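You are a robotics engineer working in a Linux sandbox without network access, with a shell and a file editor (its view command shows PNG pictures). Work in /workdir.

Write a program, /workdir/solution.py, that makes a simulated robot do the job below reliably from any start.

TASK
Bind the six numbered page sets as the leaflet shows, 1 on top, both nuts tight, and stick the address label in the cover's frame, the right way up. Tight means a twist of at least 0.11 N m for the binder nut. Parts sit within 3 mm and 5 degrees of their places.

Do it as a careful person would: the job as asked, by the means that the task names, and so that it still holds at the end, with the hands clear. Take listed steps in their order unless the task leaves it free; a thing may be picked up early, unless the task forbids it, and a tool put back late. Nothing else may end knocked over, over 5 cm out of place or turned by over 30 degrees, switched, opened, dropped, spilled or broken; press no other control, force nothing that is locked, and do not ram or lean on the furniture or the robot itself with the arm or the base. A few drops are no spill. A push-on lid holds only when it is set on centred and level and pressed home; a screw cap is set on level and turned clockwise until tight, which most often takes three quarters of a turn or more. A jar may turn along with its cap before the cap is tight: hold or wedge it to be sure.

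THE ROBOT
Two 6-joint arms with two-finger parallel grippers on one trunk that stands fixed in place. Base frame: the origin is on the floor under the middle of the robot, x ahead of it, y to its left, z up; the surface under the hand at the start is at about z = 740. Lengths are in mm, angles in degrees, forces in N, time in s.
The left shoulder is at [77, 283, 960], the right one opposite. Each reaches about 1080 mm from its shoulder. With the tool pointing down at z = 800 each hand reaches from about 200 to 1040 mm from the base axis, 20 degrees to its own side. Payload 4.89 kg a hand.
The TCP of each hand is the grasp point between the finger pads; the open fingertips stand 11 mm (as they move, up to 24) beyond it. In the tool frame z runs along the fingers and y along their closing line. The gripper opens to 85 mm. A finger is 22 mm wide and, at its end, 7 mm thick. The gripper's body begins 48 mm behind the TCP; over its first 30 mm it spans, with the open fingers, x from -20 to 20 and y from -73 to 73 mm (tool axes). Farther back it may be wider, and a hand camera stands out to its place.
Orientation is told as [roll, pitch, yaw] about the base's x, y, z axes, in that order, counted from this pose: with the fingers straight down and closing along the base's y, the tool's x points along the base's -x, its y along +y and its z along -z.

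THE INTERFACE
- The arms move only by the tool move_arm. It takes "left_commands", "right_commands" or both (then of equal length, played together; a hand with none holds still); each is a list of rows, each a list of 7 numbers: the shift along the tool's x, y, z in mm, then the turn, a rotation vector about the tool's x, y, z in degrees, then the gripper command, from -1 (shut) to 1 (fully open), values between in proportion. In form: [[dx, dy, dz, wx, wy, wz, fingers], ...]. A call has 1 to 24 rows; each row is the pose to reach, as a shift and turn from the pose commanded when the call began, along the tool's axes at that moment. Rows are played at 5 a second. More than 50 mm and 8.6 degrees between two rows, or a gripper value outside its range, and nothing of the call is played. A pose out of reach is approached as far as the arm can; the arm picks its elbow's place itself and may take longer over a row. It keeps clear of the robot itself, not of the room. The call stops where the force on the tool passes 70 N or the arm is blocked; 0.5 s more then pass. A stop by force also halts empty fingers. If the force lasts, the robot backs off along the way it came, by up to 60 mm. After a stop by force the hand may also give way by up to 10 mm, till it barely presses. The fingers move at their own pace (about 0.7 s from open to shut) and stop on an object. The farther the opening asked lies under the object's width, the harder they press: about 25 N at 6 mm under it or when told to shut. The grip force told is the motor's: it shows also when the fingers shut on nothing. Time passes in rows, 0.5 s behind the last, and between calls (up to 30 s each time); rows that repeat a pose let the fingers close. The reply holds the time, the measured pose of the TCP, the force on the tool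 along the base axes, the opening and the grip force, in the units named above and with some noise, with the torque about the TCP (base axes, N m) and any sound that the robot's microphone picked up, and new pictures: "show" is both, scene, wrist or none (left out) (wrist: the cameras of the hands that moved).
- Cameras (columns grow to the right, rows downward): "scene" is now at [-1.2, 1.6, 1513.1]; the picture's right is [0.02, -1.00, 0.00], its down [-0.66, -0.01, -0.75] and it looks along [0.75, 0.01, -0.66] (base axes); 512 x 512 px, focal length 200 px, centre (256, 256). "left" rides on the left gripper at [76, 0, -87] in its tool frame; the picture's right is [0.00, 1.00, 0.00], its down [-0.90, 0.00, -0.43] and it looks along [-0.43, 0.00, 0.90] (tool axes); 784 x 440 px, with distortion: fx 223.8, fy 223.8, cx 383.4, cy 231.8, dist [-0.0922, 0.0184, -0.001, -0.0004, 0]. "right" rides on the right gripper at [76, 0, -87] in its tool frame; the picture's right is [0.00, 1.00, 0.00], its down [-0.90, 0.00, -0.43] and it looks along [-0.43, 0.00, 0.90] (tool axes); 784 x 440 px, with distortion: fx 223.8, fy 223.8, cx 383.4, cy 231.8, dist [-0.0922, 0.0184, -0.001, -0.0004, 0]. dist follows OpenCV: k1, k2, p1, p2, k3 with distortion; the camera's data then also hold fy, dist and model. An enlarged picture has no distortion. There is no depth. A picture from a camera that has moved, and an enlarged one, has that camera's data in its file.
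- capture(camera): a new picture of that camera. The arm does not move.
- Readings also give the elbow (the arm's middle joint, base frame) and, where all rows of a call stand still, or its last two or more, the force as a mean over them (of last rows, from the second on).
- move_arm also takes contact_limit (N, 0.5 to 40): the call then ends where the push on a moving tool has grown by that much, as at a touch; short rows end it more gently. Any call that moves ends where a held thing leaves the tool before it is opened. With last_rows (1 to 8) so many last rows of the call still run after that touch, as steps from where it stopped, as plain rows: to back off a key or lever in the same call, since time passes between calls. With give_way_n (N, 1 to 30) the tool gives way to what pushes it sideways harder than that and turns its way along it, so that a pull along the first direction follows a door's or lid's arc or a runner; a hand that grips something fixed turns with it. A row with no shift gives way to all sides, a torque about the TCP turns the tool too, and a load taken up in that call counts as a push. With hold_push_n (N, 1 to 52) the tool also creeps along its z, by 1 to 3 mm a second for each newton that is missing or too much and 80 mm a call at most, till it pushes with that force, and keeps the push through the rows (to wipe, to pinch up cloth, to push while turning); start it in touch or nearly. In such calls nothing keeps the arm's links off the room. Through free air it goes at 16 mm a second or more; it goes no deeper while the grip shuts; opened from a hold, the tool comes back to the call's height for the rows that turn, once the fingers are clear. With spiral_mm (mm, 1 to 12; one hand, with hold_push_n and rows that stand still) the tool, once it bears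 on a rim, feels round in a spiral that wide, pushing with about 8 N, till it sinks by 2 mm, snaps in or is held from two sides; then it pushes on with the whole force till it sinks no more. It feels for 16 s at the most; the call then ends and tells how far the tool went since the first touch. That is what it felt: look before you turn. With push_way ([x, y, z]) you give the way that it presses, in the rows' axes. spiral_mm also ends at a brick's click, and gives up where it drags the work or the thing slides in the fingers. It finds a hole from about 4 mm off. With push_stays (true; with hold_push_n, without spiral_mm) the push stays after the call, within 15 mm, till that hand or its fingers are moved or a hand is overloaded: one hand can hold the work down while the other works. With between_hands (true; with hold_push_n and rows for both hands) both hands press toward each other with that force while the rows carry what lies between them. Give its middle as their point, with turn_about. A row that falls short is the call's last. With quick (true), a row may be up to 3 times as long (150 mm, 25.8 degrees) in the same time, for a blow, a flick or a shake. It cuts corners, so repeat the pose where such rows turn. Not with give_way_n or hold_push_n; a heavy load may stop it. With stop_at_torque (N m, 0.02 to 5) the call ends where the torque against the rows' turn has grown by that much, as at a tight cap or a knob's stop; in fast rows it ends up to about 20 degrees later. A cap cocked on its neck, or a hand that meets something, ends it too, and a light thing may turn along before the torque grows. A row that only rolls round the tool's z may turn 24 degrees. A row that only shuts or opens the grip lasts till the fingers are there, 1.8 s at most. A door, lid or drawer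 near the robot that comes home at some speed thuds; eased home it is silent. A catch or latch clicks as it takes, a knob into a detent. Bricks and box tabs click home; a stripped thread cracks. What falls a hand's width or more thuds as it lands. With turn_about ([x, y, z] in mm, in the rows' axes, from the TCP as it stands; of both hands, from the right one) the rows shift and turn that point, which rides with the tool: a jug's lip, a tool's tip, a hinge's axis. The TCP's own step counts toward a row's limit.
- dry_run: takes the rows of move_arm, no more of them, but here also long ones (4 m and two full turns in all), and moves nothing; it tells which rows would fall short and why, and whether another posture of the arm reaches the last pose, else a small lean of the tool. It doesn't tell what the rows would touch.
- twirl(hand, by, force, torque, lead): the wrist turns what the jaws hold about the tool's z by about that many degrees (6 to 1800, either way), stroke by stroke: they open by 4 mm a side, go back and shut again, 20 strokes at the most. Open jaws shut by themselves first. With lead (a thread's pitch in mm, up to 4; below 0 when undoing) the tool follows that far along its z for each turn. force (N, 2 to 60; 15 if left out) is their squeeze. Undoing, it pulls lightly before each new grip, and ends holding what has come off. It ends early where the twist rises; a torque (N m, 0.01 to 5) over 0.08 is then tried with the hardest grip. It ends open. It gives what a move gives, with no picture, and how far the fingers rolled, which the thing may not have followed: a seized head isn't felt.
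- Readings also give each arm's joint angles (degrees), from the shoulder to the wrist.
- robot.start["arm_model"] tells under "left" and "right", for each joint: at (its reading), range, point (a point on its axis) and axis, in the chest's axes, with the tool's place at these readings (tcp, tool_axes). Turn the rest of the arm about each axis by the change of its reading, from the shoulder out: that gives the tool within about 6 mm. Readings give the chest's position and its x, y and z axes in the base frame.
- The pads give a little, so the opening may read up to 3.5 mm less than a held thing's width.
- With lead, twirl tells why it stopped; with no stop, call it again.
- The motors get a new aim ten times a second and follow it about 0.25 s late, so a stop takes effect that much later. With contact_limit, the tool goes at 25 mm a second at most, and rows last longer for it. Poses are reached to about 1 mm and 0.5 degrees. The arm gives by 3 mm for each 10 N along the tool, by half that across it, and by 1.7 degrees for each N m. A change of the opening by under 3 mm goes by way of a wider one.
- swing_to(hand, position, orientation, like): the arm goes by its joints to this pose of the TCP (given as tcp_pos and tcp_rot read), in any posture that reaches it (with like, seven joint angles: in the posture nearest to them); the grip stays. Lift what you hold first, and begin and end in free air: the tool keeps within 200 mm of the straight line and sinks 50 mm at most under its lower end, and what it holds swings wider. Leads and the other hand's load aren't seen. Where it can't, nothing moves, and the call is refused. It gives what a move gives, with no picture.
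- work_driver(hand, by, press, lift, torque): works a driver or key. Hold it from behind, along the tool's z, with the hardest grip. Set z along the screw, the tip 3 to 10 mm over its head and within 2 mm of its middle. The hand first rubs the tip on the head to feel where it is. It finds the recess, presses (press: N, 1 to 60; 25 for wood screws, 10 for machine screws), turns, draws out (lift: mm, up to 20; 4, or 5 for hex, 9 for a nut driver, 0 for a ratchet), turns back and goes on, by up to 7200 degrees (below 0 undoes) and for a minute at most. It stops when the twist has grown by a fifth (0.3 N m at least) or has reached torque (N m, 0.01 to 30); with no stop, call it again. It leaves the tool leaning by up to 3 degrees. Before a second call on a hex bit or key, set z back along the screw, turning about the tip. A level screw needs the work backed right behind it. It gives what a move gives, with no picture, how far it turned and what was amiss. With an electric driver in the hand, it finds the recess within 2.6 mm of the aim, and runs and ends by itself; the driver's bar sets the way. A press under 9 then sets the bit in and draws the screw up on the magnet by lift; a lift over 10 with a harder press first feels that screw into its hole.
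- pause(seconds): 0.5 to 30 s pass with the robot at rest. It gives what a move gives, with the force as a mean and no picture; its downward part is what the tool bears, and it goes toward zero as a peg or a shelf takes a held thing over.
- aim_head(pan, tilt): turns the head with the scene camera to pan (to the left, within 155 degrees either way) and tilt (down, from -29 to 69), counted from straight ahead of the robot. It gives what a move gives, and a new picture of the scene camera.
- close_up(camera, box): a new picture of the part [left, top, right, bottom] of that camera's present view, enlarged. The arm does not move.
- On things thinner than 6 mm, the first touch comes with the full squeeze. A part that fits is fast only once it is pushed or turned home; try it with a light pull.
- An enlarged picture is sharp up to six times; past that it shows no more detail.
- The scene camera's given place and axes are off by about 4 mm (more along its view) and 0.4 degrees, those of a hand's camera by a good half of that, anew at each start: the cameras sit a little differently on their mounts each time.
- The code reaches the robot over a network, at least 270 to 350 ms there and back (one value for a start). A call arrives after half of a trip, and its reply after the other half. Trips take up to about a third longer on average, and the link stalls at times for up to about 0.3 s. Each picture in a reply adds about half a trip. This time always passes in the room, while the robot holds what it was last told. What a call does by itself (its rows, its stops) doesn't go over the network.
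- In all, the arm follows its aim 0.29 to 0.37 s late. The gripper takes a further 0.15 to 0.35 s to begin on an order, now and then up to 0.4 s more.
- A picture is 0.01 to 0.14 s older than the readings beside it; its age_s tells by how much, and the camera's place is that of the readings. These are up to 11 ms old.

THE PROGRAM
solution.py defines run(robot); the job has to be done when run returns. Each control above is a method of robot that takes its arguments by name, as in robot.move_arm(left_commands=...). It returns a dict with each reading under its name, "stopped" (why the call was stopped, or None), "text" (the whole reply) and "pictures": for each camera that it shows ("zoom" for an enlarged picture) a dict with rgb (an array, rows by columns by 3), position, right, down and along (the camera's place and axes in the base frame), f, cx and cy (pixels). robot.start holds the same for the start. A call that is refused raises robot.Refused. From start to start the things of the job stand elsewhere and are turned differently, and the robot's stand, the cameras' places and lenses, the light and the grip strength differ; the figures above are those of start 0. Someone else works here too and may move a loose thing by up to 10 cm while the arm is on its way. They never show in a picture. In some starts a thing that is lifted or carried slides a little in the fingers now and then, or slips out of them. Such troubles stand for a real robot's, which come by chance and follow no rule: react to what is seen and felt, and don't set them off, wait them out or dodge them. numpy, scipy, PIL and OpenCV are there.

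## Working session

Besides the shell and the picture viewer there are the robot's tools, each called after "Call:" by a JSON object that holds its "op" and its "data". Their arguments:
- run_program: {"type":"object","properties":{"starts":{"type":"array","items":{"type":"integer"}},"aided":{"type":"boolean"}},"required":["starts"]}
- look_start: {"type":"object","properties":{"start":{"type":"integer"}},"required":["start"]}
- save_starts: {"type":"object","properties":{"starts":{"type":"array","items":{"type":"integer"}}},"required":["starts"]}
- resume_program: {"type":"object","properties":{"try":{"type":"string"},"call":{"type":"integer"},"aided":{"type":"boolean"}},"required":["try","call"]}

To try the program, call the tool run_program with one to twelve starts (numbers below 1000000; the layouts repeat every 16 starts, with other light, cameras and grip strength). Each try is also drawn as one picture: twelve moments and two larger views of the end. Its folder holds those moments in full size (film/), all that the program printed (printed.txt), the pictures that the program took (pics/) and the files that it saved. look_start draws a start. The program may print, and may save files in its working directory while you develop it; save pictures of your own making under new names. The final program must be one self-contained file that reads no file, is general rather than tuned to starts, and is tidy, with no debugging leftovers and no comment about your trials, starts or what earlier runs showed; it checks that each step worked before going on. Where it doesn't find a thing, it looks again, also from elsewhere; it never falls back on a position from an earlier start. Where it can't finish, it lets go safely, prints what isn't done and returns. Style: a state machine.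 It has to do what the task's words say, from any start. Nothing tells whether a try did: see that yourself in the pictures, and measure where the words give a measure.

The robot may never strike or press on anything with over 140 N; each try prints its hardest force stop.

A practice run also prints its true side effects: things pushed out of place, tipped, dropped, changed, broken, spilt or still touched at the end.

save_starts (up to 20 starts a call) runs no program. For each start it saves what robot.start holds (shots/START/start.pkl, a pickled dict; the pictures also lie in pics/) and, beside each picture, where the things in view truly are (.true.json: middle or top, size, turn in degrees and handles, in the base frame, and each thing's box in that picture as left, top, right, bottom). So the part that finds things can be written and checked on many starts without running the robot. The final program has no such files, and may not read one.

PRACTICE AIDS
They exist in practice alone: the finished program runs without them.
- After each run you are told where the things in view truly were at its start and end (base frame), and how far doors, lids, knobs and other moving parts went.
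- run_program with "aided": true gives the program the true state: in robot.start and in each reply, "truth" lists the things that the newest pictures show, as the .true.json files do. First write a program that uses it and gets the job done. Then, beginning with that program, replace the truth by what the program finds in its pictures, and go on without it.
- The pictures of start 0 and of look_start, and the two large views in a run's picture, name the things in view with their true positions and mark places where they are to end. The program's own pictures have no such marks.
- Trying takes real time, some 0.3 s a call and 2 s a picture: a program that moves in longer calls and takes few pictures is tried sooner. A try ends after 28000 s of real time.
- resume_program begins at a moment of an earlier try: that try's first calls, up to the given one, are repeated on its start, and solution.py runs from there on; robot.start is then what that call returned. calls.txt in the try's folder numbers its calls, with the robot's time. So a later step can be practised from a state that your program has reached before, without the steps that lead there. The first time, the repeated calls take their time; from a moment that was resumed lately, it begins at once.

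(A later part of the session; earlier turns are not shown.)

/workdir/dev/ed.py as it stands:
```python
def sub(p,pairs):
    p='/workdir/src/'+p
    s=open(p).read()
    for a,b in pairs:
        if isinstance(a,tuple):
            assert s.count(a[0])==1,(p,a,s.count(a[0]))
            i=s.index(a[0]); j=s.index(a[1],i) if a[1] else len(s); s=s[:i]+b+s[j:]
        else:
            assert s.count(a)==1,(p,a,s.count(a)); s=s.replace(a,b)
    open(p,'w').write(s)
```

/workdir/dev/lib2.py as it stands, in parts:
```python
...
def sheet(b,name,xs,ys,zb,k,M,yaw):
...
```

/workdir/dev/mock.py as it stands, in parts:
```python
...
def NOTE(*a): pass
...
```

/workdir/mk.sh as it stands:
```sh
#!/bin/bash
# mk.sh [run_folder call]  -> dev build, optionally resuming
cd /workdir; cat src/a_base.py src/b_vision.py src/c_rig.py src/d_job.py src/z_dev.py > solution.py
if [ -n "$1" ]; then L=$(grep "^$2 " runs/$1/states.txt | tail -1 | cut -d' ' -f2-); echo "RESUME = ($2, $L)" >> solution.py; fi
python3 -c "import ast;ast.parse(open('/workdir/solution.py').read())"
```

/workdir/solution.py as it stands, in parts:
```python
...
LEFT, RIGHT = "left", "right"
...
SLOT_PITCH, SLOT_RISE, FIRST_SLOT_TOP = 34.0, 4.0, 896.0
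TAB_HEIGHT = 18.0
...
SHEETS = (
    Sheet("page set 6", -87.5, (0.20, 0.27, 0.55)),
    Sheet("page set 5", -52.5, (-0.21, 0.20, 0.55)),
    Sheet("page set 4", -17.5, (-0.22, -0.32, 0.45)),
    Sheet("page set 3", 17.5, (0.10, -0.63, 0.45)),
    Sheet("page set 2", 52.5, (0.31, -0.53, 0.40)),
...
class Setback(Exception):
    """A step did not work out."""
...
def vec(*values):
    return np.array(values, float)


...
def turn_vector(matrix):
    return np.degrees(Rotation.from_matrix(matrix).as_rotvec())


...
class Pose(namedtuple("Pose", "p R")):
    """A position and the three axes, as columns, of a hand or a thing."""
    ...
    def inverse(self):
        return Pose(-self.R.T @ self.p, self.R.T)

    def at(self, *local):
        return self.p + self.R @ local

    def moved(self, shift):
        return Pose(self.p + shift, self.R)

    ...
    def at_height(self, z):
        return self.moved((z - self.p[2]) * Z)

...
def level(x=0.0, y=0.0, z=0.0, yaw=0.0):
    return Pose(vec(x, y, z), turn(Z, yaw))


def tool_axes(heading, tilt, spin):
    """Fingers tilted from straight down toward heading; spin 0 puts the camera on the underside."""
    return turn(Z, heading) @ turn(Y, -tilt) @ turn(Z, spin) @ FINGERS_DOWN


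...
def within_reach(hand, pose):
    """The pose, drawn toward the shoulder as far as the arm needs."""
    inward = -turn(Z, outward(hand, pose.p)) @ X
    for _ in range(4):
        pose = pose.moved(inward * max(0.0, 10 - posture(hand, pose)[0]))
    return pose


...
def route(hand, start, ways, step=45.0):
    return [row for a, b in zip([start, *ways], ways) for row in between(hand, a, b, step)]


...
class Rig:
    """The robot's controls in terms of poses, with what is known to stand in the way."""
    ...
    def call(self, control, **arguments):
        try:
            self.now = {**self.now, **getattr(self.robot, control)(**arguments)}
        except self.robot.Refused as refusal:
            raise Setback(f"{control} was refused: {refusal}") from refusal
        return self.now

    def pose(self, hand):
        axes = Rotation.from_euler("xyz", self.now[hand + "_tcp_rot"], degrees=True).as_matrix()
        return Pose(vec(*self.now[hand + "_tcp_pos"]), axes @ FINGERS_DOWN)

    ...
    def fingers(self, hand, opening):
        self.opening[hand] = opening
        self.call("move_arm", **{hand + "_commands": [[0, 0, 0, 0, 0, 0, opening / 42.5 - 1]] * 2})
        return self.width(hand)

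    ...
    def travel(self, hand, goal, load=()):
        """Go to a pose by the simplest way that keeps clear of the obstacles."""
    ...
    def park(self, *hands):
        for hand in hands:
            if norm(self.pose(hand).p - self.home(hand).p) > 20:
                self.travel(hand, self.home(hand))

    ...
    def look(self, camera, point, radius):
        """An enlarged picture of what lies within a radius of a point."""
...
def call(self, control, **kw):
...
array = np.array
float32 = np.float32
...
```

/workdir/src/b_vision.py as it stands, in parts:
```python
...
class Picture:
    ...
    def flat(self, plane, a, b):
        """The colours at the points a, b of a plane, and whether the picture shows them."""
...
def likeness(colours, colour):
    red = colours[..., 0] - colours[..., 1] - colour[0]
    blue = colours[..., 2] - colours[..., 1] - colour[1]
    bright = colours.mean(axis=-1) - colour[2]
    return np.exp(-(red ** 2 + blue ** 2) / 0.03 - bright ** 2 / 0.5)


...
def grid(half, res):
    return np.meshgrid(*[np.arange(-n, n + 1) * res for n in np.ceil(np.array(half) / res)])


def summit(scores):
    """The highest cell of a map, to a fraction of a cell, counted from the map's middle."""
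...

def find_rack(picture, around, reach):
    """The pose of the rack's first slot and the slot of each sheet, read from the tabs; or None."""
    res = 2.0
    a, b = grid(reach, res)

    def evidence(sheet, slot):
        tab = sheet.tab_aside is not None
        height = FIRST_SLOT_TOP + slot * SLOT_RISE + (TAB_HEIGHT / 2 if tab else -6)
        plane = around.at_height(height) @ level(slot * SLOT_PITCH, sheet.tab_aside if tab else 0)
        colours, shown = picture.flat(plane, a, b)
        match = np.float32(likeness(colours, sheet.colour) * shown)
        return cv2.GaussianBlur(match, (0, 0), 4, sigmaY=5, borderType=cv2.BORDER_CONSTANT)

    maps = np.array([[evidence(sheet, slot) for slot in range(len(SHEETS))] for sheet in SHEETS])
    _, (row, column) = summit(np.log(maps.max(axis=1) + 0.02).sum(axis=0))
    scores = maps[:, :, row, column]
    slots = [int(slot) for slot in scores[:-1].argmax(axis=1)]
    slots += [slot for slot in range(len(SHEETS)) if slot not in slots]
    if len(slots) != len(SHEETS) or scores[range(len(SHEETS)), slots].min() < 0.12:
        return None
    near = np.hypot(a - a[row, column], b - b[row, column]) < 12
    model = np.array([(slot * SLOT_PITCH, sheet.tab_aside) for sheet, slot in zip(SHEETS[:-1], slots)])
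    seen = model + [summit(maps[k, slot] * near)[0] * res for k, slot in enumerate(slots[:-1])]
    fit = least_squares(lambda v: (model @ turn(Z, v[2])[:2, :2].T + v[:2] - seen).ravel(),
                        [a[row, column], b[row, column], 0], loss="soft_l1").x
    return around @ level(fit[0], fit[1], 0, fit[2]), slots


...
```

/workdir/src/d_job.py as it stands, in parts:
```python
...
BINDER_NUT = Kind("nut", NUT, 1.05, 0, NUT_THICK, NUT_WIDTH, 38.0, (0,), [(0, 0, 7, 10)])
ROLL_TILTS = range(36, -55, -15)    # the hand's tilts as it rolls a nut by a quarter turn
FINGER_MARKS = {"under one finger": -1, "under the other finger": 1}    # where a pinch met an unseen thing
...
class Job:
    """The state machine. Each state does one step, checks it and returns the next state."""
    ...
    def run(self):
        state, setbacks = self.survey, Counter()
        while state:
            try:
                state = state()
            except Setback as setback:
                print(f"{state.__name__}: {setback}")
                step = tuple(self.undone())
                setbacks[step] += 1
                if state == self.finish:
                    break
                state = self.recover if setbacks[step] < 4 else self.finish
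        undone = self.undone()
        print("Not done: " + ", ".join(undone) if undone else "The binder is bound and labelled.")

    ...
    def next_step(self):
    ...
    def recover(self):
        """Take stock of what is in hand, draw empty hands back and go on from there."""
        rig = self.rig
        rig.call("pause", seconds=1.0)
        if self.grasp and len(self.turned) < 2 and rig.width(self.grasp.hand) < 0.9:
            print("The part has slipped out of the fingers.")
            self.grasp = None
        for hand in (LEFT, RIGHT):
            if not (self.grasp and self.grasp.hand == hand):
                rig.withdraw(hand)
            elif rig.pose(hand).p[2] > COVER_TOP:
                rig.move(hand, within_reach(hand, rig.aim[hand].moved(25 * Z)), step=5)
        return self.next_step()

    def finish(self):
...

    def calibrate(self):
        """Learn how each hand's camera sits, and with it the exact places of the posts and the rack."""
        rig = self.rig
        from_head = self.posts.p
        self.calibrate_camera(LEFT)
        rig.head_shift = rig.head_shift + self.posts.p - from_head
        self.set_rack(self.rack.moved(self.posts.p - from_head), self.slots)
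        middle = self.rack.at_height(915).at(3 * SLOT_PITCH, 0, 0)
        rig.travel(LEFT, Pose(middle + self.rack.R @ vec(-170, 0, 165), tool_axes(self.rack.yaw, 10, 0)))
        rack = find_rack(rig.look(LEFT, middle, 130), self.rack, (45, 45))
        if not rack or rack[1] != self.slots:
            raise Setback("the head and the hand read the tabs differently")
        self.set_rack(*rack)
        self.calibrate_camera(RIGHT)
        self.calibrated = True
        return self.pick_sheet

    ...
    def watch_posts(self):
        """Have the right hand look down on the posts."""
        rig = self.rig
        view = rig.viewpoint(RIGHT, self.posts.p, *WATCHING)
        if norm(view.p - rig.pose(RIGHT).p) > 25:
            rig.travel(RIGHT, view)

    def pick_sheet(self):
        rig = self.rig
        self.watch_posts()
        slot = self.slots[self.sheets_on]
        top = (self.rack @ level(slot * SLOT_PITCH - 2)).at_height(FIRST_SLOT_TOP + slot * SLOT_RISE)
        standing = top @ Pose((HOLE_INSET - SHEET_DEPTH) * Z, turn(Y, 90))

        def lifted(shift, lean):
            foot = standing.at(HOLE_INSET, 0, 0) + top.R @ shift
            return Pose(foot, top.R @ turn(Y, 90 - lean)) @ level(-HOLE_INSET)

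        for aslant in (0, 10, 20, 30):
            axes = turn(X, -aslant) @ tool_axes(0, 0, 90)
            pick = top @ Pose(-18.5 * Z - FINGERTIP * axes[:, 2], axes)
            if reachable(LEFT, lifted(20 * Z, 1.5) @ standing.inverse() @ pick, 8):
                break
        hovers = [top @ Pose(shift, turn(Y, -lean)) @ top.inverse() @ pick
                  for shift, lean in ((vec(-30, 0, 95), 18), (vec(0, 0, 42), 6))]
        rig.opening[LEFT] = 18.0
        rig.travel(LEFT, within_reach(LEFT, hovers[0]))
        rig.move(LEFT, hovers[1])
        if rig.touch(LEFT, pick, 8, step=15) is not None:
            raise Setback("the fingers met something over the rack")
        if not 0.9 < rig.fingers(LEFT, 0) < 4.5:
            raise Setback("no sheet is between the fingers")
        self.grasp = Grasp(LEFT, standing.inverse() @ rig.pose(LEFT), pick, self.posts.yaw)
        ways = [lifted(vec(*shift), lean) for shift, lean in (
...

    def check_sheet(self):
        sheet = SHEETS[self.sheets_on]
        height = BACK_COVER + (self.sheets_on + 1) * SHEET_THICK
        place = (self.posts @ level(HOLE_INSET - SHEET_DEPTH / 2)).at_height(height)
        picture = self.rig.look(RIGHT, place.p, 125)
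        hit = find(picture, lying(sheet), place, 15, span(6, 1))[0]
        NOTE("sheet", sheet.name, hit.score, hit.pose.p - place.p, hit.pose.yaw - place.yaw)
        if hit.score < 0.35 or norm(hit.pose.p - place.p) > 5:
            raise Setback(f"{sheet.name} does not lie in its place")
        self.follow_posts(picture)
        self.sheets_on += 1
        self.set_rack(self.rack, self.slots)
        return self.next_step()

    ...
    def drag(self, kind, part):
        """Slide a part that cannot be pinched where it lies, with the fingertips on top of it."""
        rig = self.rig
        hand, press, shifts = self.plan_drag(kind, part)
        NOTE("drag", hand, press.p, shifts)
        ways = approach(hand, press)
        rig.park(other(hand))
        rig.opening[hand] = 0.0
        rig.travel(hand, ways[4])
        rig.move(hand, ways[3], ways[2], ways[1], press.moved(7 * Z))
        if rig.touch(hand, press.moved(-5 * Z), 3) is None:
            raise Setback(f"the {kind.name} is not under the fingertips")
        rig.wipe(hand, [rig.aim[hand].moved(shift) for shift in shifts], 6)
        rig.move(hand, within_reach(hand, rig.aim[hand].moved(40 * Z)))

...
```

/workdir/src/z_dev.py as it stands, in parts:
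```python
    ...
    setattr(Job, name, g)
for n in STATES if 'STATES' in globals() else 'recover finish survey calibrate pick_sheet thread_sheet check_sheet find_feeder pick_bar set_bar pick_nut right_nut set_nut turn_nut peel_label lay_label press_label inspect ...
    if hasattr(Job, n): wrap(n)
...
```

```bash
cd /workdir/runs; grep -A26 'SETBACK pick_sheet stopped' 039_start49/log.txt | cut -c1-170; for s in 201 206; do grep -B6 -A22 'SETBACK pick_nut' 048_start$s/log.txt | grep -v -E 'T (red|orange|yellow|green|blue|purple|front|addr|post|leaf|label|clamp)|close_up scene' | cut -c1-170; echo; done
```

```text
!! SETBACK pick_sheet stopped in row 8 (left hand): the held thing left the tool; the commanded pose is now the measured one
== recover after call 118
119 228.6 pause 
== pick_sheet after call 119
120 230.6 l 2 [775.0, 388.6, 1003.0] [-17.7, -0.1, 90.1] F [0.3, -0.3, -0.3] T [-0.01, 0.01, 0.02] w 17.9 
121 231.9 l 2 [806.9, 389.2, 950.1] [-5.8, -0.1, 90.1] F [0.6, -0.4, 0.6] T [0.0, 0.02, -0.01] w 17.9 
122 234.2 l 3 [808.0, 389.4, 926.9] [-2.1, -0.1, 90.1] F [-0.8, 0.2, 0.5] T [-0.01, 0.01, 0.02] w 17.9 stopped in row 3 (left hand): the force on the tool changed by as m
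!! SETBACK pick_sheet the fingers met something over the rack
== recover after call 122
123 236.0 pause 
      T red page set (803.0, 390.0, 839.0) -90.0 90 [756.0, 922.0]
124 238.6 l 8 [805.9, 389.2, 1042.3] [-1.7, -0.1, 90.1] F [0.1, -0.1, -0.2] T [-0.04, 0.04, 0.0] w 17.9 
== pick_sheet after call 124
125 239.9 l 2 [776.5, 389.6, 1004.8] [-17.6, 0.0, 90.2] F [0.0, 0.6, -0.2] T [-0.03, 0.03, -0.02] w 17.9 
126 241.2 l 2 [807.3, 389.7, 951.7] [-5.8, -0.1, 90.1] F [0.3, 0.8, -0.5] T [0.0, 0.0, -0.02] w 17.9 
127 243.9 l 3 [806.8, 389.0, 909.0] [0.1, 0.0, 90.1] F [0.3, -0.5, 1.2] T [-0.03, 0.0, 0.03] w 17.9 
128 245.8 l 2 [806.0, 389.0, 909.2] [0.4, 0.0, 90.0] F [-1.7, 0.3, -0.3] T [-0.03, 0.22, -0.02] w 2.4 
129 250.9 l 21 [753.0, 99.2, 883.0] [-76.1, -0.1, 90.3] F [-0.7, 0.2, -0.2] T [-0.03, 0.01, 0.0] w 2.4 
      T red page set (821.0, 100.0, 866.0) -90.0 14 [844.0, 888.0]
== thread_sheet after call 129
130 252.2 pause 
      T red page set (821.0, 101.0, 867.0) -90.0 14 [846.0, 888.0]
131 252.2 close_up right [866.2, 71.6, 956.3] [16.2, 25.7, -115.2]
   # tips 3.096 3.009
   # posts [ 0.18 -0.22  0.  ] 79.788
   # holes [-0.51  1.04 -2.3 ] 0.055
132 254.1 l 1 [770.9, 99.5, 878.2] [-76.9, -0.1, 89.8] F [0.2, -0.1, -1.6] T [0.04, 0.02, -0.05] w 2.4 
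227 402.5 r 1 [751.5, -390.5, 784.2] [-0.1, -0.1, 2.4] F [0.0, 0.1, -0.4] T [-0.04, -0.01, 0.01] w 38.0 0.1 
228 404.2 r 4 [751.4, -390.4, 765.2] [-0.1, -0.1, 2.4] F [0.8, 0.7, -0.2] T [0.01, 0.01, 0.01] w 38.0 0.1 
229 405.9 r 2 [751.6, -389.5, 765.3] [-0.1, -0.1, 2.4] F [0.4, 0.0, 0.3] T [0.03, 0.02, 0.02] w 23.6 29.1 
      T binder nut (752.0, -389.0, 747.0) -9.0 0 [740.0, 753.0]
230 408.2 r 7 [751.8, -389.0, 887.3] [-0.1, 0.0, 2.3] F [0.6, -0.8, -1.1] T [0.04, 0.07, 0.02] w 0.0 24.7 stopped in row 7 (right hand): the held thing left the tool; the
      T binder nut (752.0, -409.0, 746.0) -28.0 0 [740.0, 753.0]
!! SETBACK pick_nut stopped in row 7 (right hand): the held thing left the tool; the commanded pose is now the measured one
== recover after call 230
231 410.0 pause 
232 412.8 r 9 [750.6, -387.2, 1001.4] [-0.2, -0.1, 2.4] F [-0.3, -0.1, 0.2] T [0.01, 0.0, -0.02] w 0.0 24.2 
== pick_nut after call 232
233 415.4 r 8 [557.4, -415.1, 1222.1] [0.0, -0.3, 0.1] F [-0.5, 0.1, 0.0] T [0.03, 0.01, 0.01] w 0.0 24.3 
   # candidate 0.78 [ 874.45 -372.06  816.  ] -15.0
   # candidate 1.874 [ 821.51 -230.13  749.1 ] 0.0
242 424.2 r 17 [769.6, -243.9, 852.7] [14.2, 22.8, -133.1] F [0.6, 0.4, 0.4] T [0.0, 0.0, -0.04] w 84.5 0.0 
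243 425.6 pause 
244 425.6 close_up right [770.5, -244.2, 852.8] [14.3, 22.8, -132.9]
   # nut 1.927 [ 816.82 -230.83  751.  ]
   # nut scores 0.673 0.891 1.347
   # found 0 [ 816.52 -230.69  753.  ] 0.0
245 430.9 r 19 [816.7, -233.7, 916.4] [0.1, -0.4, 14.1] F [0.0, 0.4, 0.3] T [-0.02, 0.03, 0.0] w 38.4 0.1 

379 734.8 r 1 [802.0, -268.9, 786.8] [0.1, -10.1, 41.8] F [-1.0, -0.2, -0.1] T [0.04, 0.0, 0.01] w 38.0 0.1 
380 736.8 r 5 [805.0, -265.7, 765.7] [-0.2, -9.7, 41.9] F [-0.2, 0.4, -0.2] T [-0.03, 0.01, 0.0] w 38.0 0.0 
381 738.8 r 2 [805.0, -265.9, 765.7] [-0.2, -9.7, 41.9] F [0.4, 0.0, -0.1] T [0.0, 0.01, 0.0] w 24.0 33.2 
      T binder nut (807.0, -264.0, 747.0) -93.0 1 [740.0, 754.0]
382 741.4 r 7 [798.1, -271.5, 910.5] [-0.2, -9.7, 41.9] F [0.2, 0.3, -0.5] T [0.01, 0.01, 0.02] w 0.0 27.0 stopped in row 7 (right hand): the held thing left the tool; th
      T binder nut (800.0, -270.0, 746.0) -123.0 0 [740.0, 753.0]
!! SETBACK pick_nut stopped in row 7 (right hand): the held thing left the tool; the commanded pose is now the measured one
== recover after call 382
383 743.2 pause 
384 746.0 r 9 [791.3, -276.5, 1026.1] [-0.3, -9.7, 41.9] F [1.7, -0.8, 0.2] T [0.03, -0.03, 0.03] w 0.0 27.6 
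== pick_nut after call 384
385 748.8 r 9 [558.3, -419.0, 1219.5] [0.2, -0.5, 0.2] F [0.0, 0.4, -0.1] T [0.02, -0.01, 0.02] w 0.0 27.8 
   # candidate 0.841 [ 725.9  -493.35  816.  ] 12.0
   # candidate 1.945 [ 805.33 -269.09  749.1 ] 0.0
394 758.0 r 18 [752.6, -279.6, 855.3] [14.4, 23.2, -135.8] F [-0.5, -0.1, 0.5] T [-0.01, -0.01, 0.0] w 85.3 0.0 
395 759.4 pause 
396 759.4 close_up right [752.5, -280.0, 855.2] [14.4, 23.2, -135.7]
   # nut 1.915 [ 800.47 -269.96  751.  ]
   # nut scores 0.519 0.885 1.336
   # found 0 [ 800.33 -269.99  753.  ] 0.0
397 765.2 r 20 [789.4, -275.7, 915.8] [0.1, -9.9, 26.4] F [0.3, 0.3, 0.8] T [0.01, -0.03, 0.01] w 38.6 0.0 
```

```bash
cd /workdir/dev; python3 - <<'E'
from ed import sub
sub('b_vision.py',[(("def find_rack(picture","    _, (row, column) = summit(np.log"),'''def tab_map(picture, rack, sheet, slot, a, b):
    """How well a sheet's tab, or the cover's upper edge, shows over a slot, were the rack shifted by a, b."""
    tab = sheet.tab_aside is not None
    height = FIRST_SLOT_TOP + slot * SLOT_RISE + (TAB_HEIGHT / 2 if tab else -6)
    plane = rack.at_height(height) @ level(slot * SLOT_PITCH, sheet.tab_aside if tab else 0)
    colours, shown = picture.flat(plane, a, b)
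    match = np.float32(likeness(colours, sheet.colour) * shown)
    return cv2.GaussianBlur(match, (0, 0), 4, sigmaY=5, borderType=cv2.BORDER_CONSTANT)


def find_slot(picture, rack, sheet):
    """The slot in which a sheet stands, or None."""
    scores = [tab_map(picture, rack, sheet, slot, *grid((12, 14), 2.0)).max() for slot in range(len(SHEETS))]
    NOTE("slots", np.array(scores))
    return max((slot for slot, score in enumerate(scores) if score > max(0.15, 0.6 * max(scores))), default=None)


def find_rack(picture, around, reach):
    """The pose of the rack's first slot and the slot of each sheet, read from the tabs; or None."""
    res = 2.0
    a, b = grid(reach, res)
    maps = np.array([[tab_map(picture, around, sheet, slot, a, b) for slot in range(len(SHEETS))] for sheet in SHEETS])
''')])
sub('d_job.py',[
('''        middle = self.rack.at_height(915).at(3 * SLOT_PITCH, 0, 0)
        rig.travel(LEFT, Pose(middle + self.rack.R @ vec(-170, 0, 165), tool_axes(self.rack.yaw, 10, 0)))
        rack = find_rack(rig.look(LEFT, middle, 130), self.rack, (45, 45))
''','''        rack = find_rack(next(self.rack_views()), self.rack, (45, 45))
'''),
('''    def calibrate(self):
''','''    def rack_views(self):
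        """Pictures of the sheets' tabs: from the left hand, then from the head."""
        rig = self.rig
        middle = self.rack.at_height(915).at(3 * SLOT_PITCH, 0, 0)
        rig.travel(LEFT, Pose(middle + self.rack.R @ vec(-170, 0, 165), tool_axes(self.rack.yaw, 10, 0)))
        rig.fingers(LEFT, 85.0)
        yield rig.look(LEFT, middle, 130)
        rig.park(LEFT)
        yield rig.look("scene", middle, 200)

    def calibrate(self):
'''),
('''    def pick_sheet(self):
''','''    def find_sheet(self):
        """Look for a sheet that was missed or lost: in the rack, and if it is not there, on the binder."""
        for picture in self.rack_views():
            slot = find_slot(picture, self.rack, SHEETS[self.sheets_on])
            if slot is not None:
                self.slots[self.sheets_on] = slot
                return self.pick_sheet
        return self.check_sheet

    def pick_sheet(self):
'''),
("rig.opening[LEFT] = 18.0","rig.opening[LEFT] = 22.0"),
('''    def check_sheet(self):
''','''    def check_sheet(self):
        self.watch_posts()
'''),
('''within_reach(hand, rig.aim[hand].moved(25 * Z)), step=5)
        return self.next_step()
''','''within_reach(hand, rig.aim[hand].moved(25 * Z)), step=5)
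        return self.find_sheet if self.next_step() == self.pick_sheet else self.next_step()
'''),
("press.moved(-5 * Z), 3)","press.moved(-7.5 * Z), 3)"),
("setbacks[step] < 4","setbacks[step] < ATTEMPTS"),
("ROLL_TILTS = range","ATTEMPTS = 6                        # at one step, before the job is given up\nROLL_TILTS = range"),
])
E
cat > exp_sheet.py <<'E'

import os
_move = Rig.move
DROP = [None]
def move(self, hand, *ways, **kw):
    if len(ways) == 9 and DROP[0] is not None:
        rows = route(hand, self.aim[hand], ways, 45.0); k = DROP[0]; DROP[0] = None
        steps = [self.aim[hand].inverse() @ p for p in rows[:k + 5]]
        cmd = [[float(v) for v in (*s.p, *turn_vector(s.R), (0 if i < k else 6) / 42.5 - 1)] for i, s in enumerate(steps)]
        self.call('move_arm', left_commands=cmd); self.aim[hand] = self.pose(hand); self.fingers(hand, 0)
        NOTE('DROPPED', k)
        raise Setback('emulated drop at row %d' % k)
    return _move(self, hand, *ways, **kw)
Rig.move = move
_pick = Job.pick_sheet
DONE = set()
def pick_sheet(self):
    if self.sheets_on not in DONE:
        DONE.add(self.sheets_on); DROP[0] = (0, 1, 1, 2)[os.urandom(1)[0] % 4] if self.sheets_on < 5 else (1, 2, 3)[os.urandom(1)[0] % 3]
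    return _pick(self)
Job.pick_sheet = pick_sheet
Job.pick_bar = lambda self: self.finish
E
cd ..; ./mk.sh; cat dev/exp_sheet.py >> solution.py; cd dev; timeout 100 python3 mock.py 3
```

```text
The binder is bound and labelled.
3 [0. 0. 0.] t 834 calls 312 looks 77 cpu 3 {('thread_sheet', 'wrist1'): 15, ('pick_sheet', 'rack'): 5, ('set_nut', 'cradle'): 6, ('peel_label', 'feeder'): 5, ('lay_label', 'HANDS'): 15}
```

Call:
{"op": "run_program", "data": {"starts": [212,213,214,215,218,225], "aided": true}}

```text
start 212: the program ran to its end; ended at 203 s after 98 calls; force stops 0; side effects: none; picture: runs/050_start212/film.png
truly, at the start (base frame, mm): red page set middle [755.0, 290.0, 839.0], turned -90.0 degrees; orange page set middle [857.0, 290.0, 851.0], turned -90.0 degrees; yellow page set middle [687.0, 290.0, 831.0], turned -90.0 degrees; green page set middle [823.0, 290.0, 847.0], turned -90.0 degrees; blue page set middle [721.0, 290.0, 835.0], turned -90.0 degrees; purple page set middle [789.0, 290.0, 843.0], turned -90.0 degrees; front cover middle [891.0, 290.0, 846.0], turned -90.0 degrees; address label middle [872.0, -302.0, 815.0], turned -59.0 degrees; clamp bar middle [772.0, -367.0, 744.0], turned -105.0 degrees; binder nut middle [679.0, -270.0, 746.0], turned 58.0 degrees; binder nut middle [678.0, -109.0, 746.0], turned 84.0 degrees
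truly, at the end (base frame, mm): red page set middle [751.0, 290.0, 839.0], turned -90.0 degrees; orange page set middle [857.0, 290.0, 851.0], turned -90.0 degrees; yellow page set middle [687.0, 290.0, 831.0], turned -90.0 degrees; green page set middle [823.0, 290.0, 847.0], turned -90.0 degrees; blue page set middle [721.0, 290.0, 835.0], turned -90.0 degrees; purple page set middle [765.0, 291.0, 876.0], turned -90.0 degrees; front cover middle [891.0, 290.0, 846.0], turned -90.0 degrees; address label middle [872.0, -302.0, 815.0], turned -59.0 degrees; clamp bar middle [772.0, -367.0, 744.0], turned -105.0 degrees; binder nut middle [679.0, -270.0, 746.0], turned 58.0 degrees; binder nut middle [678.0, -109.0, 746.0], turned 84.0 degrees
pick_sheet: emulated drop at row 2
The part has slipped out of the fingers.
pick_sheet: no sheet is between the fingers
pick_sheet: no sheet is between the fingers
pick_sheet: no sheet is between the fingers
pick_sheet: no sheet is between the fingers
pick_sheet: no sheet is between the fingers
Not done: page set 6, page set 5, page set 4, page set 3, page set 2, page set 1, front cover, clamp bar, nut, nut, label

start 213: the program ran to its end; ended at 177 s after 85 calls; force stops 0; side effects: none; picture: runs/050_start213/film.png
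truly, at the start (base frame, mm): red page set middle [755.0, 290.0, 839.0], turned -90.0 degrees; orange page set middle [857.0, 290.0, 851.0], turned -90.0 degrees; yellow page set middle [687.0, 290.0, 831.0], turned -90.0 degrees; green page set middle [823.0, 290.0, 847.0], turned -90.0 degrees; blue page set middle [721.0, 290.0, 835.0], turned -90.0 degrees; purple page set middle [789.0, 290.0, 843.0], turned -90.0 degrees; front cover middle [891.0, 290.0, 846.0], turned -90.0 degrees; address label middle [889.0, -350.0, 815.0], turned -112.0 degrees; clamp bar middle [840.0, -222.0, 744.0], turned -5.0 degrees; binder nut middle [714.0, -103.0, 746.0], turned -109.0 degrees; binder nut middle [653.0, -236.0, 746.0], turned 125.0 degrees; post binder middle [810.0, 0.0, 818.0], turned -90.0 degrees
truly, at the end (base frame, mm): red page set middle [751.0, 290.0, 839.0], turned -90.0 degrees; orange page set middle [857.0, 290.0, 851.0], turned -90.0 degrees; yellow page set middle [687.0, 290.0, 831.0], turned -90.0 degrees; green page set middle [823.0, 290.0, 847.0], turned -90.0 degrees; blue page set middle [721.0, 290.0, 835.0], turned -90.0 degrees; purple page set middle [768.0, 292.0, 876.0], turned -90.0 degrees; front cover middle [891.0, 290.0, 846.0], turned -90.0 degrees; address label middle [889.0, -350.0, 815.0], turned -112.0 degrees; clamp bar middle [840.0, -222.0, 744.0], turned -5.0 degrees; binder nut middle [714.0, -103.0, 746.0], turned -109.0 degrees; binder nut middle [653.0, -236.0, 746.0], turned 125.0 degrees
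pick_sheet: emulated drop at row 2
The part has slipped out of the fingers.
pick_sheet: the fingers met something over the rack
pick_sheet: the fingers met something over the rack
pick_sheet: the fingers met something over the rack
pick_sheet: the fingers met something over the rack
pick_sheet: the fingers met something over the rack
Not done: page set 6, page set 5, page set 4, page set 3, page set 2, page set 1, front cover, clamp bar, nut, nut, label

start 214: the program ran to its end; ended at 302 s after 171 calls; force stops 0; side effects: pb set3 on the floor; picture: runs/050_start214/film.png
truly, at the start (base frame, mm): red page set middle [755.0, 340.0, 839.0], turned -90.0 degrees; orange page set middle [857.0, 340.0, 851.0], turned -90.0 degrees; yellow page set middle [687.0, 340.0, 831.0], turned -90.0 degrees; green page set middle [823.0, 340.0, 847.0], turned -90.0 degrees; blue page set middle [721.0, 340.0, 835.0], turned -90.0 degrees; purple page set middle [789.0, 340.0, 843.0], turned -90.0 degrees; front cover middle [891.0, 340.0, 846.0], turned -90.0 degrees; address label middle [810.0, -345.0, 815.0], turned -94.0 degrees; clamp bar middle [864.0, -174.0, 744.0], turned 7.0 degrees; binder nut middle [826.0, -108.0, 746.0], turned -107.0 degrees; binder nut middle [849.0, -242.0, 746.0], turned -44.0 degrees; post binder middle [810.0, 50.0, 818.0], turned -90.0 degrees
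truly, at the end (base frame, mm): red page set middle [755.0, 340.0, 839.0], turned -90.0 degrees; orange page set middle [857.0, 340.0, 851.0], turned -90.0 degrees; yellow page set middle [416.0, 340.0, 1.0], turned -89.0 degrees; green page set middle [799.0, 51.0, 809.0], turned -91.0 degrees; blue page set middle [799.0, 51.0, 807.0], turned -90.0 degrees; purple page set middle [799.0, 51.0, 804.0], turned -91.0 degrees; front cover middle [891.0, 340.0, 846.0], turned -90.0 degrees; address label middle [810.0, -345.0, 815.0], turned -94.0 degrees; clamp bar middle [864.0, -174.0, 744.0], turned 7.0 degrees; binder nut middle [826.0, -108.0, 746.0], turned -107.0 degrees; binder nut middle [849.0, -242.0, 746.0], turned -44.0 degrees
pick_sheet: emulated drop at row 1
The part has slipped out of the fingers.
pick_sheet: emulated drop at row 1
The part has slipped out of the fingers.
pick_sheet: emulated drop at row 2
The part has slipped out of the fingers.
pick_sheet: emulated drop at row 2
The part has slipped out of the fingers.
check_sheet: page set 3 does not lie in its place
check_sheet: page set 3 does not lie in its place
check_sheet: page set 3 does not lie in its place
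check_sheet: page set 3 does not lie in its place
check_sheet: page set 3 does not lie in its place
Not done: page set 3, page set 2, page set 1, front cover, clamp bar, nut, nut, label

start 215: the program ran to its end; ended at 255 s after 132 calls; force stops 0; side effects: none; picture: runs/050_start215/film.png
truly, at the start (base frame, mm): red page set middle [755.0, 340.0, 839.0], turned -90.0 degrees; orange page set middle [857.0, 340.0, 851.0], turned -90.0 degrees; yellow page set middle [687.0, 340.0, 831.0], turned -90.0 degrees; green page set middle [823.0, 340.0, 847.0], turned -90.0 degrees; blue page set middle [721.0, 340.0, 835.0], turned -90.0 degrees; purple page set middle [789.0, 340.0, 843.0], turned -90.0 degrees; front cover middle [891.0, 340.0, 846.0], turned -90.0 degrees; address label middle [771.0, -289.0, 815.0], turned -98.0 degrees; clamp bar middle [705.0, 33.0, 744.0], turned 58.0 degrees; binder nut middle [778.0, -123.0, 746.0], turned 94.0 degrees; binder nut middle [726.0, -78.0, 746.0], turned -35.0 degrees
truly, at the end (base frame, mm): red page set middle [755.0, 340.0, 839.0], turned -90.0 degrees; orange page set middle [799.0, 51.0, 807.0], turned -90.0 degrees; yellow page set middle [683.0, 340.0, 831.0], turned -90.0 degrees; green page set middle [823.0, 340.0, 847.0], turned -90.0 degrees; blue page set middle [698.0, 338.0, 871.0], turned -90.0 degrees; purple page set middle [799.0, 50.0, 804.0], turned -90.0 degrees; front cover middle [891.0, 340.0, 846.0], turned -90.0 degrees; address label middle [771.0, -289.0, 815.0], turned -98.0 degrees; clamp bar middle [705.0, 33.0, 744.0], turned 58.0 degrees; binder nut middle [778.0, -123.0, 746.0], turned 94.0 degrees; binder nut middle [726.0,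 -78.0, 746.0], turned -35.0 degrees
pick_sheet: emulated drop at row 1
The part has slipped out of the fingers.
pick_sheet: emulated drop at row 2
The part has slipped out of the fingers.
check_sheet: page set 5 does not lie in its place
pick_sheet: no sheet is between the fingers
pick_sheet: no sheet is between the fingers
pick_sheet: no sheet is between the fingers
pick_sheet: no sheet is between the fingers
Not done: page set 5, page set 4, page set 3, page set 2, page set 1, front cover, clamp bar, nut, nut, label

start 218: the program ran to its end; ended at 146 s after 84 calls; force stops 0; side effects: none; picture: runs/050_start218/film.png
truly, at the start (base frame, mm): red page set middle [755.0, 90.0, 839.0], turned -90.0 degrees; orange page set middle [857.0, 90.0, 851.0], turned -90.0 degrees; yellow page set middle [687.0, 90.0, 831.0], turned -90.0 degrees; green page set middle [823.0, 90.0, 847.0], turned -90.0 degrees; blue page set middle [721.0, 90.0, 835.0], turned -90.0 degrees; purple page set middle [789.0, 90.0, 843.0], turned -90.0 degrees; front cover middle [891.0, 90.0, 846.0], turned -90.0 degrees; address label middle [743.0, -595.0, 815.0], turned -75.0 degrees; clamp bar middle [931.0, -78.0, 744.0], turned 104.0 degrees; binder nut middle [843.0, -450.0, 746.0], turned -95.0 degrees; binder nut middle [765.0, -377.0, 746.0], turned 75.0 degrees; post binder middle [810.0, -200.0, 818.0], turned -90.0 degrees
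truly, at the end (base frame, mm): red page set middle [751.0, 90.0, 839.0], turned -90.0 degrees; orange page set middle [857.0, 90.0, 851.0], turned -90.0 degrees; yellow page set middle [687.0, 90.0, 831.0], turned -90.0 degrees; green page set middle [823.0, 90.0, 847.0], turned -90.0 degrees; blue page set middle [721.0, 90.0, 835.0], turned -90.0 degrees; purple page set middle [766.0, 89.0, 878.0], turned -92.0 degrees; front cover middle [891.0, 90.0, 846.0], turned -90.0 degrees; address label middle [743.0, -595.0, 815.0], turned -75.0 degrees; clamp bar middle [931.0, -78.0, 744.0], turned 104.0 degrees; binder nut middle [843.0, -450.0, 746.0], turned -95.0 degrees; binder nut middle [765.0, -377.0, 746.0], turned 75.0 degrees
pick_sheet: emulated drop at row 2
The part has slipped out of the fingers.
check_sheet: page set 6 does not lie in its place
check_sheet: page set 6 does not lie in its place
check_sheet: page set 6 does not lie in its place
check_sheet: page set 6 does not lie in its place
check_sheet: page set 6 does not lie in its place
Not done: page set 6, page set 5, page set 4, page set 3, page set 2, page set 1, front cover, clamp bar, nut, nut, label

start 225: the program ran to its end; ended at 203 s after 100 calls; force stops 0; side effects: none; picture: runs/050_start225/film.png
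truly, at the start (base frame, mm): red page set middle [805.0, 390.0, 839.0], turned -90.0 degrees; orange page set middle [907.0, 390.0, 851.0], turned -90.0 degrees; yellow page set middle [737.0, 390.0, 831.0], turned -90.0 degrees; green page set middle [873.0, 390.0, 847.0], turned -90.0 degrees; blue page set middle [771.0, 390.0, 835.0], turned -90.0 degrees; purple page set middle [839.0, 390.0, 843.0], turned -90.0 degrees; front cover middle [941.0, 390.0, 846.0], turned -90.0 degrees; address label middle [835.0, -320.0, 815.0], turned -69.0 degrees; clamp bar middle [1001.0, 57.0, 744.0], turned 109.0 degrees; binder nut middle [751.0, -171.0, 746.0], turned -49.0 degrees; binder nut middle [740.0, -16.0, 746.0], turned -126.0 degrees
truly, at the end (base frame, mm): red page set middle [801.0, 390.0, 839.0], turned -90.0 degrees; orange page set middle [907.0, 390.0, 851.0], turned -90.0 degrees; yellow page set middle [737.0, 390.0, 831.0], turned -90.0 degrees; green page set middle [873.0, 390.0, 847.0], turned -90.0 degrees; blue page set middle [771.0, 390.0, 835.0], turned -90.0 degrees; purple page set middle [814.0, 388.0, 879.0], turned -92.0 degrees; front cover middle [941.0, 390.0, 846.0], turned -90.0 degrees; address label middle [835.0, -320.0, 815.0], turned -69.0 degrees; clamp bar middle [1001.0, 57.0, 744.0], turned 109.0 degrees; binder nut middle [751.0, -171.0, 746.0], turned -49.0 degrees; binder nut middle [740.0, -16.0, 746.0], turned -126.0 degrees
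pick_sheet: emulated drop at row 2
The part has slipped out of the fingers.
pick_sheet: no sheet is between the fingers
pick_sheet: no sheet is between the fingers
pick_sheet: no sheet is between the fingers
pick_sheet: no sheet is between the fingers
pick_sheet: no sheet is between the fingers
Not done: page set 6, page set 5, page set 4, page set 3, page set 2, page set 1, front cover, clamp bar, nut, nut, label
```

```bash
cd /workdir/runs; grep -H -E '# (slots|DROPPED)' 050_start*/log.txt | cut -c1-120 | awk '!s[$0]++' | head -60; grep -h 'T purple' 050_start212/log.txt | tail -3; ls 050_start212/pics | head -30; grep -n 'close_up left' 050_start212/log.txt | head
```

```text
050_start212/log.txt:   # DROPPED 2
050_start212/log.txt:   # slots [0.01 0.01 0.01 0.17 0.01 0.   0.  ]
050_start212/log.txt:   # slots [0.01 0.01 0.01 0.14 0.01 0.   0.  ]
050_start212/log.txt:   # slots [0.01 0.01 0.01 0.23 0.01 0.   0.  ]
050_start212/log.txt:   # slots [0.01 0.01 0.01 0.12 0.01 0.   0.01]
050_start212/log.txt:   # slots [0.01 0.01 0.01 0.22 0.01 0.   0.  ]
050_start212/log.txt:   # slots [0.01 0.01 0.01 0.12 0.01 0.   0.  ]
050_start212/log.txt:   # slots [0.01 0.01 0.01 0.1  0.01 0.   0.01]
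050_start213/log.txt:   # DROPPED 2
050_start213/log.txt:   # slots [0.01 0.01 0.01 0.23 0.01 0.   0.  ]
050_start213/log.txt:   # slots [0.01 0.01 0.01 0.25 0.01 0.   0.  ]
050_start213/log.txt:   # slots [0.01 0.01 0.01 0.24 0.01 0.   0.  ]
050_start214/log.txt:   # DROPPED 1
050_start214/log.txt:   # slots [0.01 0.01 0.01 0.47 0.01 0.   0.01]
050_start214/log.txt:   # slots [0.08 0.45 0.08 0.09 0.09 0.13 0.04]
050_start214/log.txt:   # DROPPED 2
050_start214/log.txt:   # slots [0.01 0.01 0.01 0.01 0.52 0.   0.12]
050_start214/log.txt:   # slots [0. 0. 0. 0. 0. 0. 0.]
050_start214/log.txt:   # slots [0.01 0.   0.   0.   0.   0.   0.  ]
050_start215/log.txt:   # DROPPED 1
050_start215/log.txt:   # slots [0.   0.01 0.01 0.46 0.01 0.   0.  ]
050_start215/log.txt:   # DROPPED 2
050_start215/log.txt:   # slots [0.2  0.07 0.07 0.07 0.07 0.17 0.  ]
050_start215/log.txt:   # slots [0.2  0.07 0.06 0.07 0.21 0.25 0.  ]
050_start215/log.txt:   # slots [0.19 0.07 0.06 0.07 0.22 0.25 0.  ]
050_start215/log.txt:   # slots [0.19 0.07 0.06 0.07 0.21 0.25 0.  ]
050_start218/log.txt:   # DROPPED 2
050_start218/log.txt:   # slots [0.01 0.01 0.1  0.02 0.02 0.   0.  ]
050_start218/log.txt:   # slots [0.01 0.02 0.01 0.14 0.02 0.   0.  ]
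050_start218/log.txt:   # slots [0.01 0.01 0.01 0.14 0.02 0.   0.  ]
050_start218/log.txt:   # slots [0.01 0.01 0.09 0.02 0.02 0.   0.  ]
050_start225/log.txt:   # DROPPED 2
050_start225/log.txt:   # slots [0.01 0.01 0.07 0.01 0.01 0.   0.  ]
050_start225/log.txt:   # slots [0.02 0.02 0.02 0.2  0.02 0.   0.  ]
050_start225/log.txt:   # slots [0.01 0.01 0.06 0.01 0.01 0.   0.  ]
050_start225/log.txt:   # slots [0.01 0.01 0.08 0.01 0.01 0.   0.  ]
      T purple page set (766.0, 291.0, 876.0) -90.0 75 [795.0, 956.0]
      T purple page set (765.0, 291.0, 875.0) -90.0 74 [795.0, 955.0]
      T purple page set (765.0, 291.0, 876.0) -90.0 74 [795.0, 956.0]
000_left.json
000_left.png
000_right.json
000_right.png
000_scene.json
000_scene.png
003_scene.json
003_scene.png
004_zoom.json
004_zoom.png
005_zoom.json
005_zoom.png
006_zoom.json
006_zoom.png
007_zoom.json
007_zoom.png
008_zoom.json
008_zoom.png
009_zoom.json
009_zoom.png
013_zoom.json
013_zoom.png
017_zoom.json
017_zoom.png
021_zoom.json
021_zoom.png
026_zoom.json
026_zoom.png
032_zoom.json
032_zoom.png
29:12 16.1 close_up left [857.6, 19.0, 898.9] [-15.1, -0.1, 62.3]
33:15 23.8 close_up left [846.4, -10.5, 897.9] [15.0, 0.1, -117.6]
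37:18 28.6 close_up left [820.7, 34.7, 956.5] [16.3, 25.7, -173.4]
42:22 37.6 close_up left [623.9, 289.7, 1079.8] [0.2, -9.8, 0.0]
73:43 83.2 close_up left [622.7, 289.3, 1079.4] [-0.1, -10.1, 0.4]
89:53 105.0 close_up left [622.1, 289.4, 1080.1] [0.0, -9.8, 0.0]
106:65 129.8 close_up left [622.7, 289.1, 1079.7] [-0.3, -10.1, 0.2]
123:77 154.7 close_up left [622.6, 289.8, 1080.2] [0.1, -10.1, 0.2]
140:89 179.5 close_up left [622.8, 289.7, 1081.0] [-0.1, -9.8, 0.1]
```

```bash
cd /workdir/runs; cat ../dev/mont.py | head -20; grep -n 'close_up' 050_start212/calls.txt | head -20 | cut -c1-150; grep 'close_up.*left' 050_start215/calls.txt | cut -c1-100
```

```text
import sys
from PIL import Image, ImageDraw
def mont(files,out,cols=2,scale=1.0,rot=0):
    ims=[Image.open(f).convert('RGB').rotate(rot,expand=True) for f in files]
    ims=[i.resize((int(i.width*scale),int(i.height*scale)),Image.LANCZOS) for i in ims]
    w=max(i.width for i in ims);h=max(i.height for i in ims)
    rows=(len(ims)+cols-1)//cols
    W=Image.new('RGB',(w*cols,h*rows))
    for k,i in enumerate(ims):
        ImageDraw.Draw(i).text((3,3),'/'.join(files[k].split('/')[-3::2]),fill=(255,255,0))
        W.paste(i,((k%cols)*w,(k//cols)*h))
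    W.save(out)
if __name__=='__main__':
    sc=sys.argv[3].split(',')
    mont(sys.argv[4:],sys.argv[1],int(sys.argv[2]),float(sc[0]),int(sc[1]) if len(sc)>1 else 0)
4:4 6.5 s close_up
5:5 7.0 s close_up
6:6 7.7 s close_up
7:7 8.3 s close_up
8:8 9.2 s close_up
9:9 9.8 s close_up
12:12 16.4 s close_up
15:15 24.2 s close_up
18:18 29.0 s close_up
22:22 38.0 s close_up
26:26 46.7 s close_up
29:29 54.3 s close_up
32:32 59.2 s close_up
43:43 83.6 s close_up
53:53 105.3 s close_up
55:55 108.2 s close_up
65:65 130.2 s close_up
67:67 133.1 s close_up
77:77 155.1 s close_up
79:79 157.9 s close_up
```

```bash
cd /workdir/runs; ls 050_start212/pics/*zoom.png | sed -n '13,18p'; ls 050_start215/pics/*zoom.png | sed -n '13,24p'; python3 ../dev/mont.py /tmp/m.png 2 0.8 $(ls 050_start212/pics/*zoom.png | sed -n '14p;16p') $(ls 050_start215/pics/*zoom.png | sed -n '14p;17p')
```

```text
050_start212/pics/040_zoom.png
050_start212/pics/054_zoom.png
050_start212/pics/067_zoom.png
050_start212/pics/070_zoom.png
050_start212/pics/083_zoom.png
050_start212/pics/085_zoom.png
050_start215/pics/039_zoom.png
050_start215/pics/053_zoom.png
050_start215/pics/063_zoom.png
050_start215/pics/075_zoom.png
050_start215/pics/089_zoom.png
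050_start215/pics/098_zoom.png
050_start215/pics/112_zoom.png
050_start215/pics/118_zoom.png
050_start215/pics/130_zoom.png
050_start215/pics/142_zoom.png
050_start215/pics/153_zoom.png
```

View /tmp/m.png

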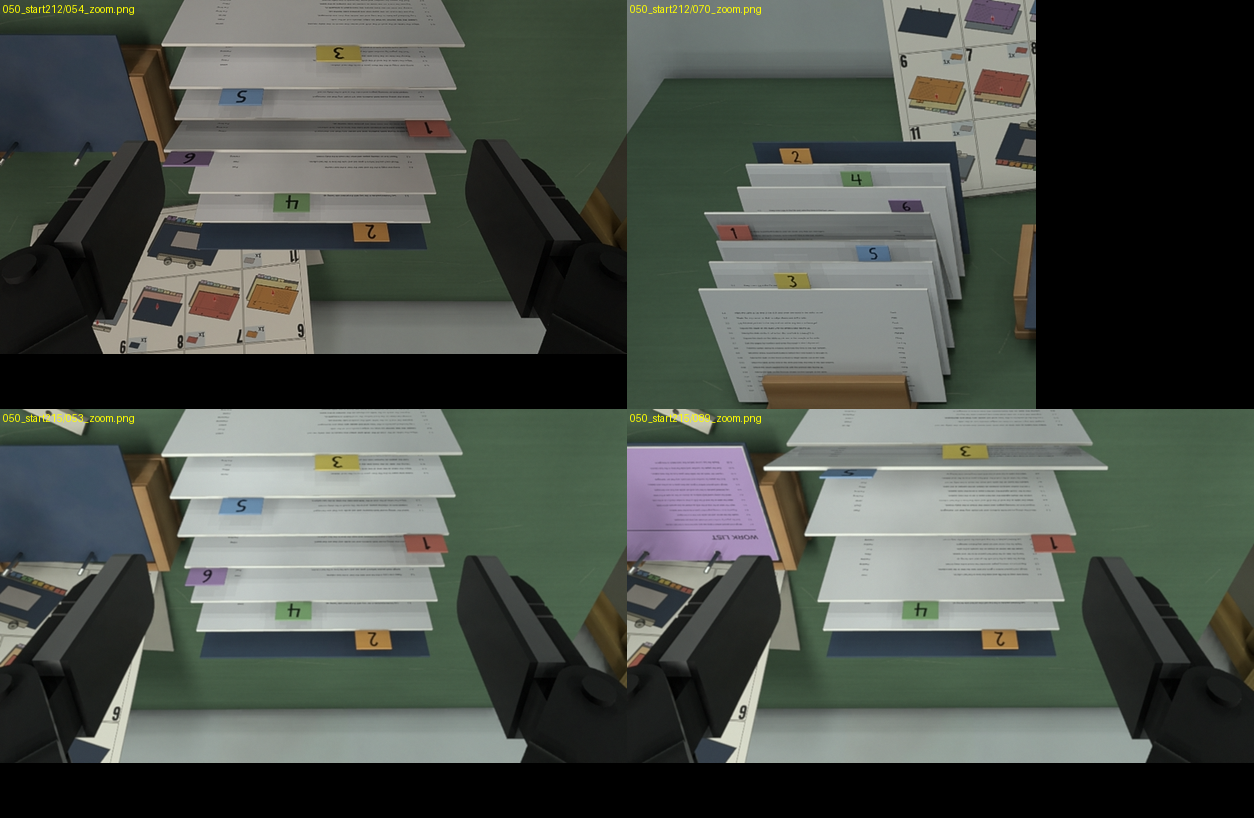

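```bash
cd /workdir/dev; python3 - <<'E'
from ed import sub
sub('b_vision.py',[(("def find_slot(picture","def find_rack("),'''def find_slot(picture, rack, sheet, slots):
    """The hindmost of these slots over which a sheet shows, or None."""
    NOTE("slots", slots, np.array([tab_map(picture, rack, sheet, slot, *grid((12, 14), 2.0)).max() for slot in slots]))
    return max((slot for slot in slots if tab_map(picture, rack, sheet, slot, *grid((12, 14), 2.0)).max() > 0.3),
               default=None)


''')])
sub('d_job.py',[('''        for picture in self.rack_views():
            slot = find_slot(picture, self.rack, SHEETS[self.sheets_on])
''','''        for picture in self.rack_views():
            slot = find_slot(picture, self.rack, SHEETS[self.sheets_on], self.slots[:self.sheets_on + 1])
'''),
('''        rack = find_rack(next(self.rack_views()), self.rack, (45, 45))
''','''        picture = next(self.rack_views())
        rack = find_rack(picture, self.rack, (45, 45))
        NOTE("tabs", rack and np.array([tab_map(picture, rack[0], s, k, *grid((12, 14), 2.0)).max() for s, k in zip(SHEETS, rack[1])]))
''')])
sub('z_dev.py',[("calibrate pick_sheet","calibrate find_sheet pick_sheet"),("> 1700","> 2300")])
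E
cd ..; ./mk.sh
```

```text
(no output)
```

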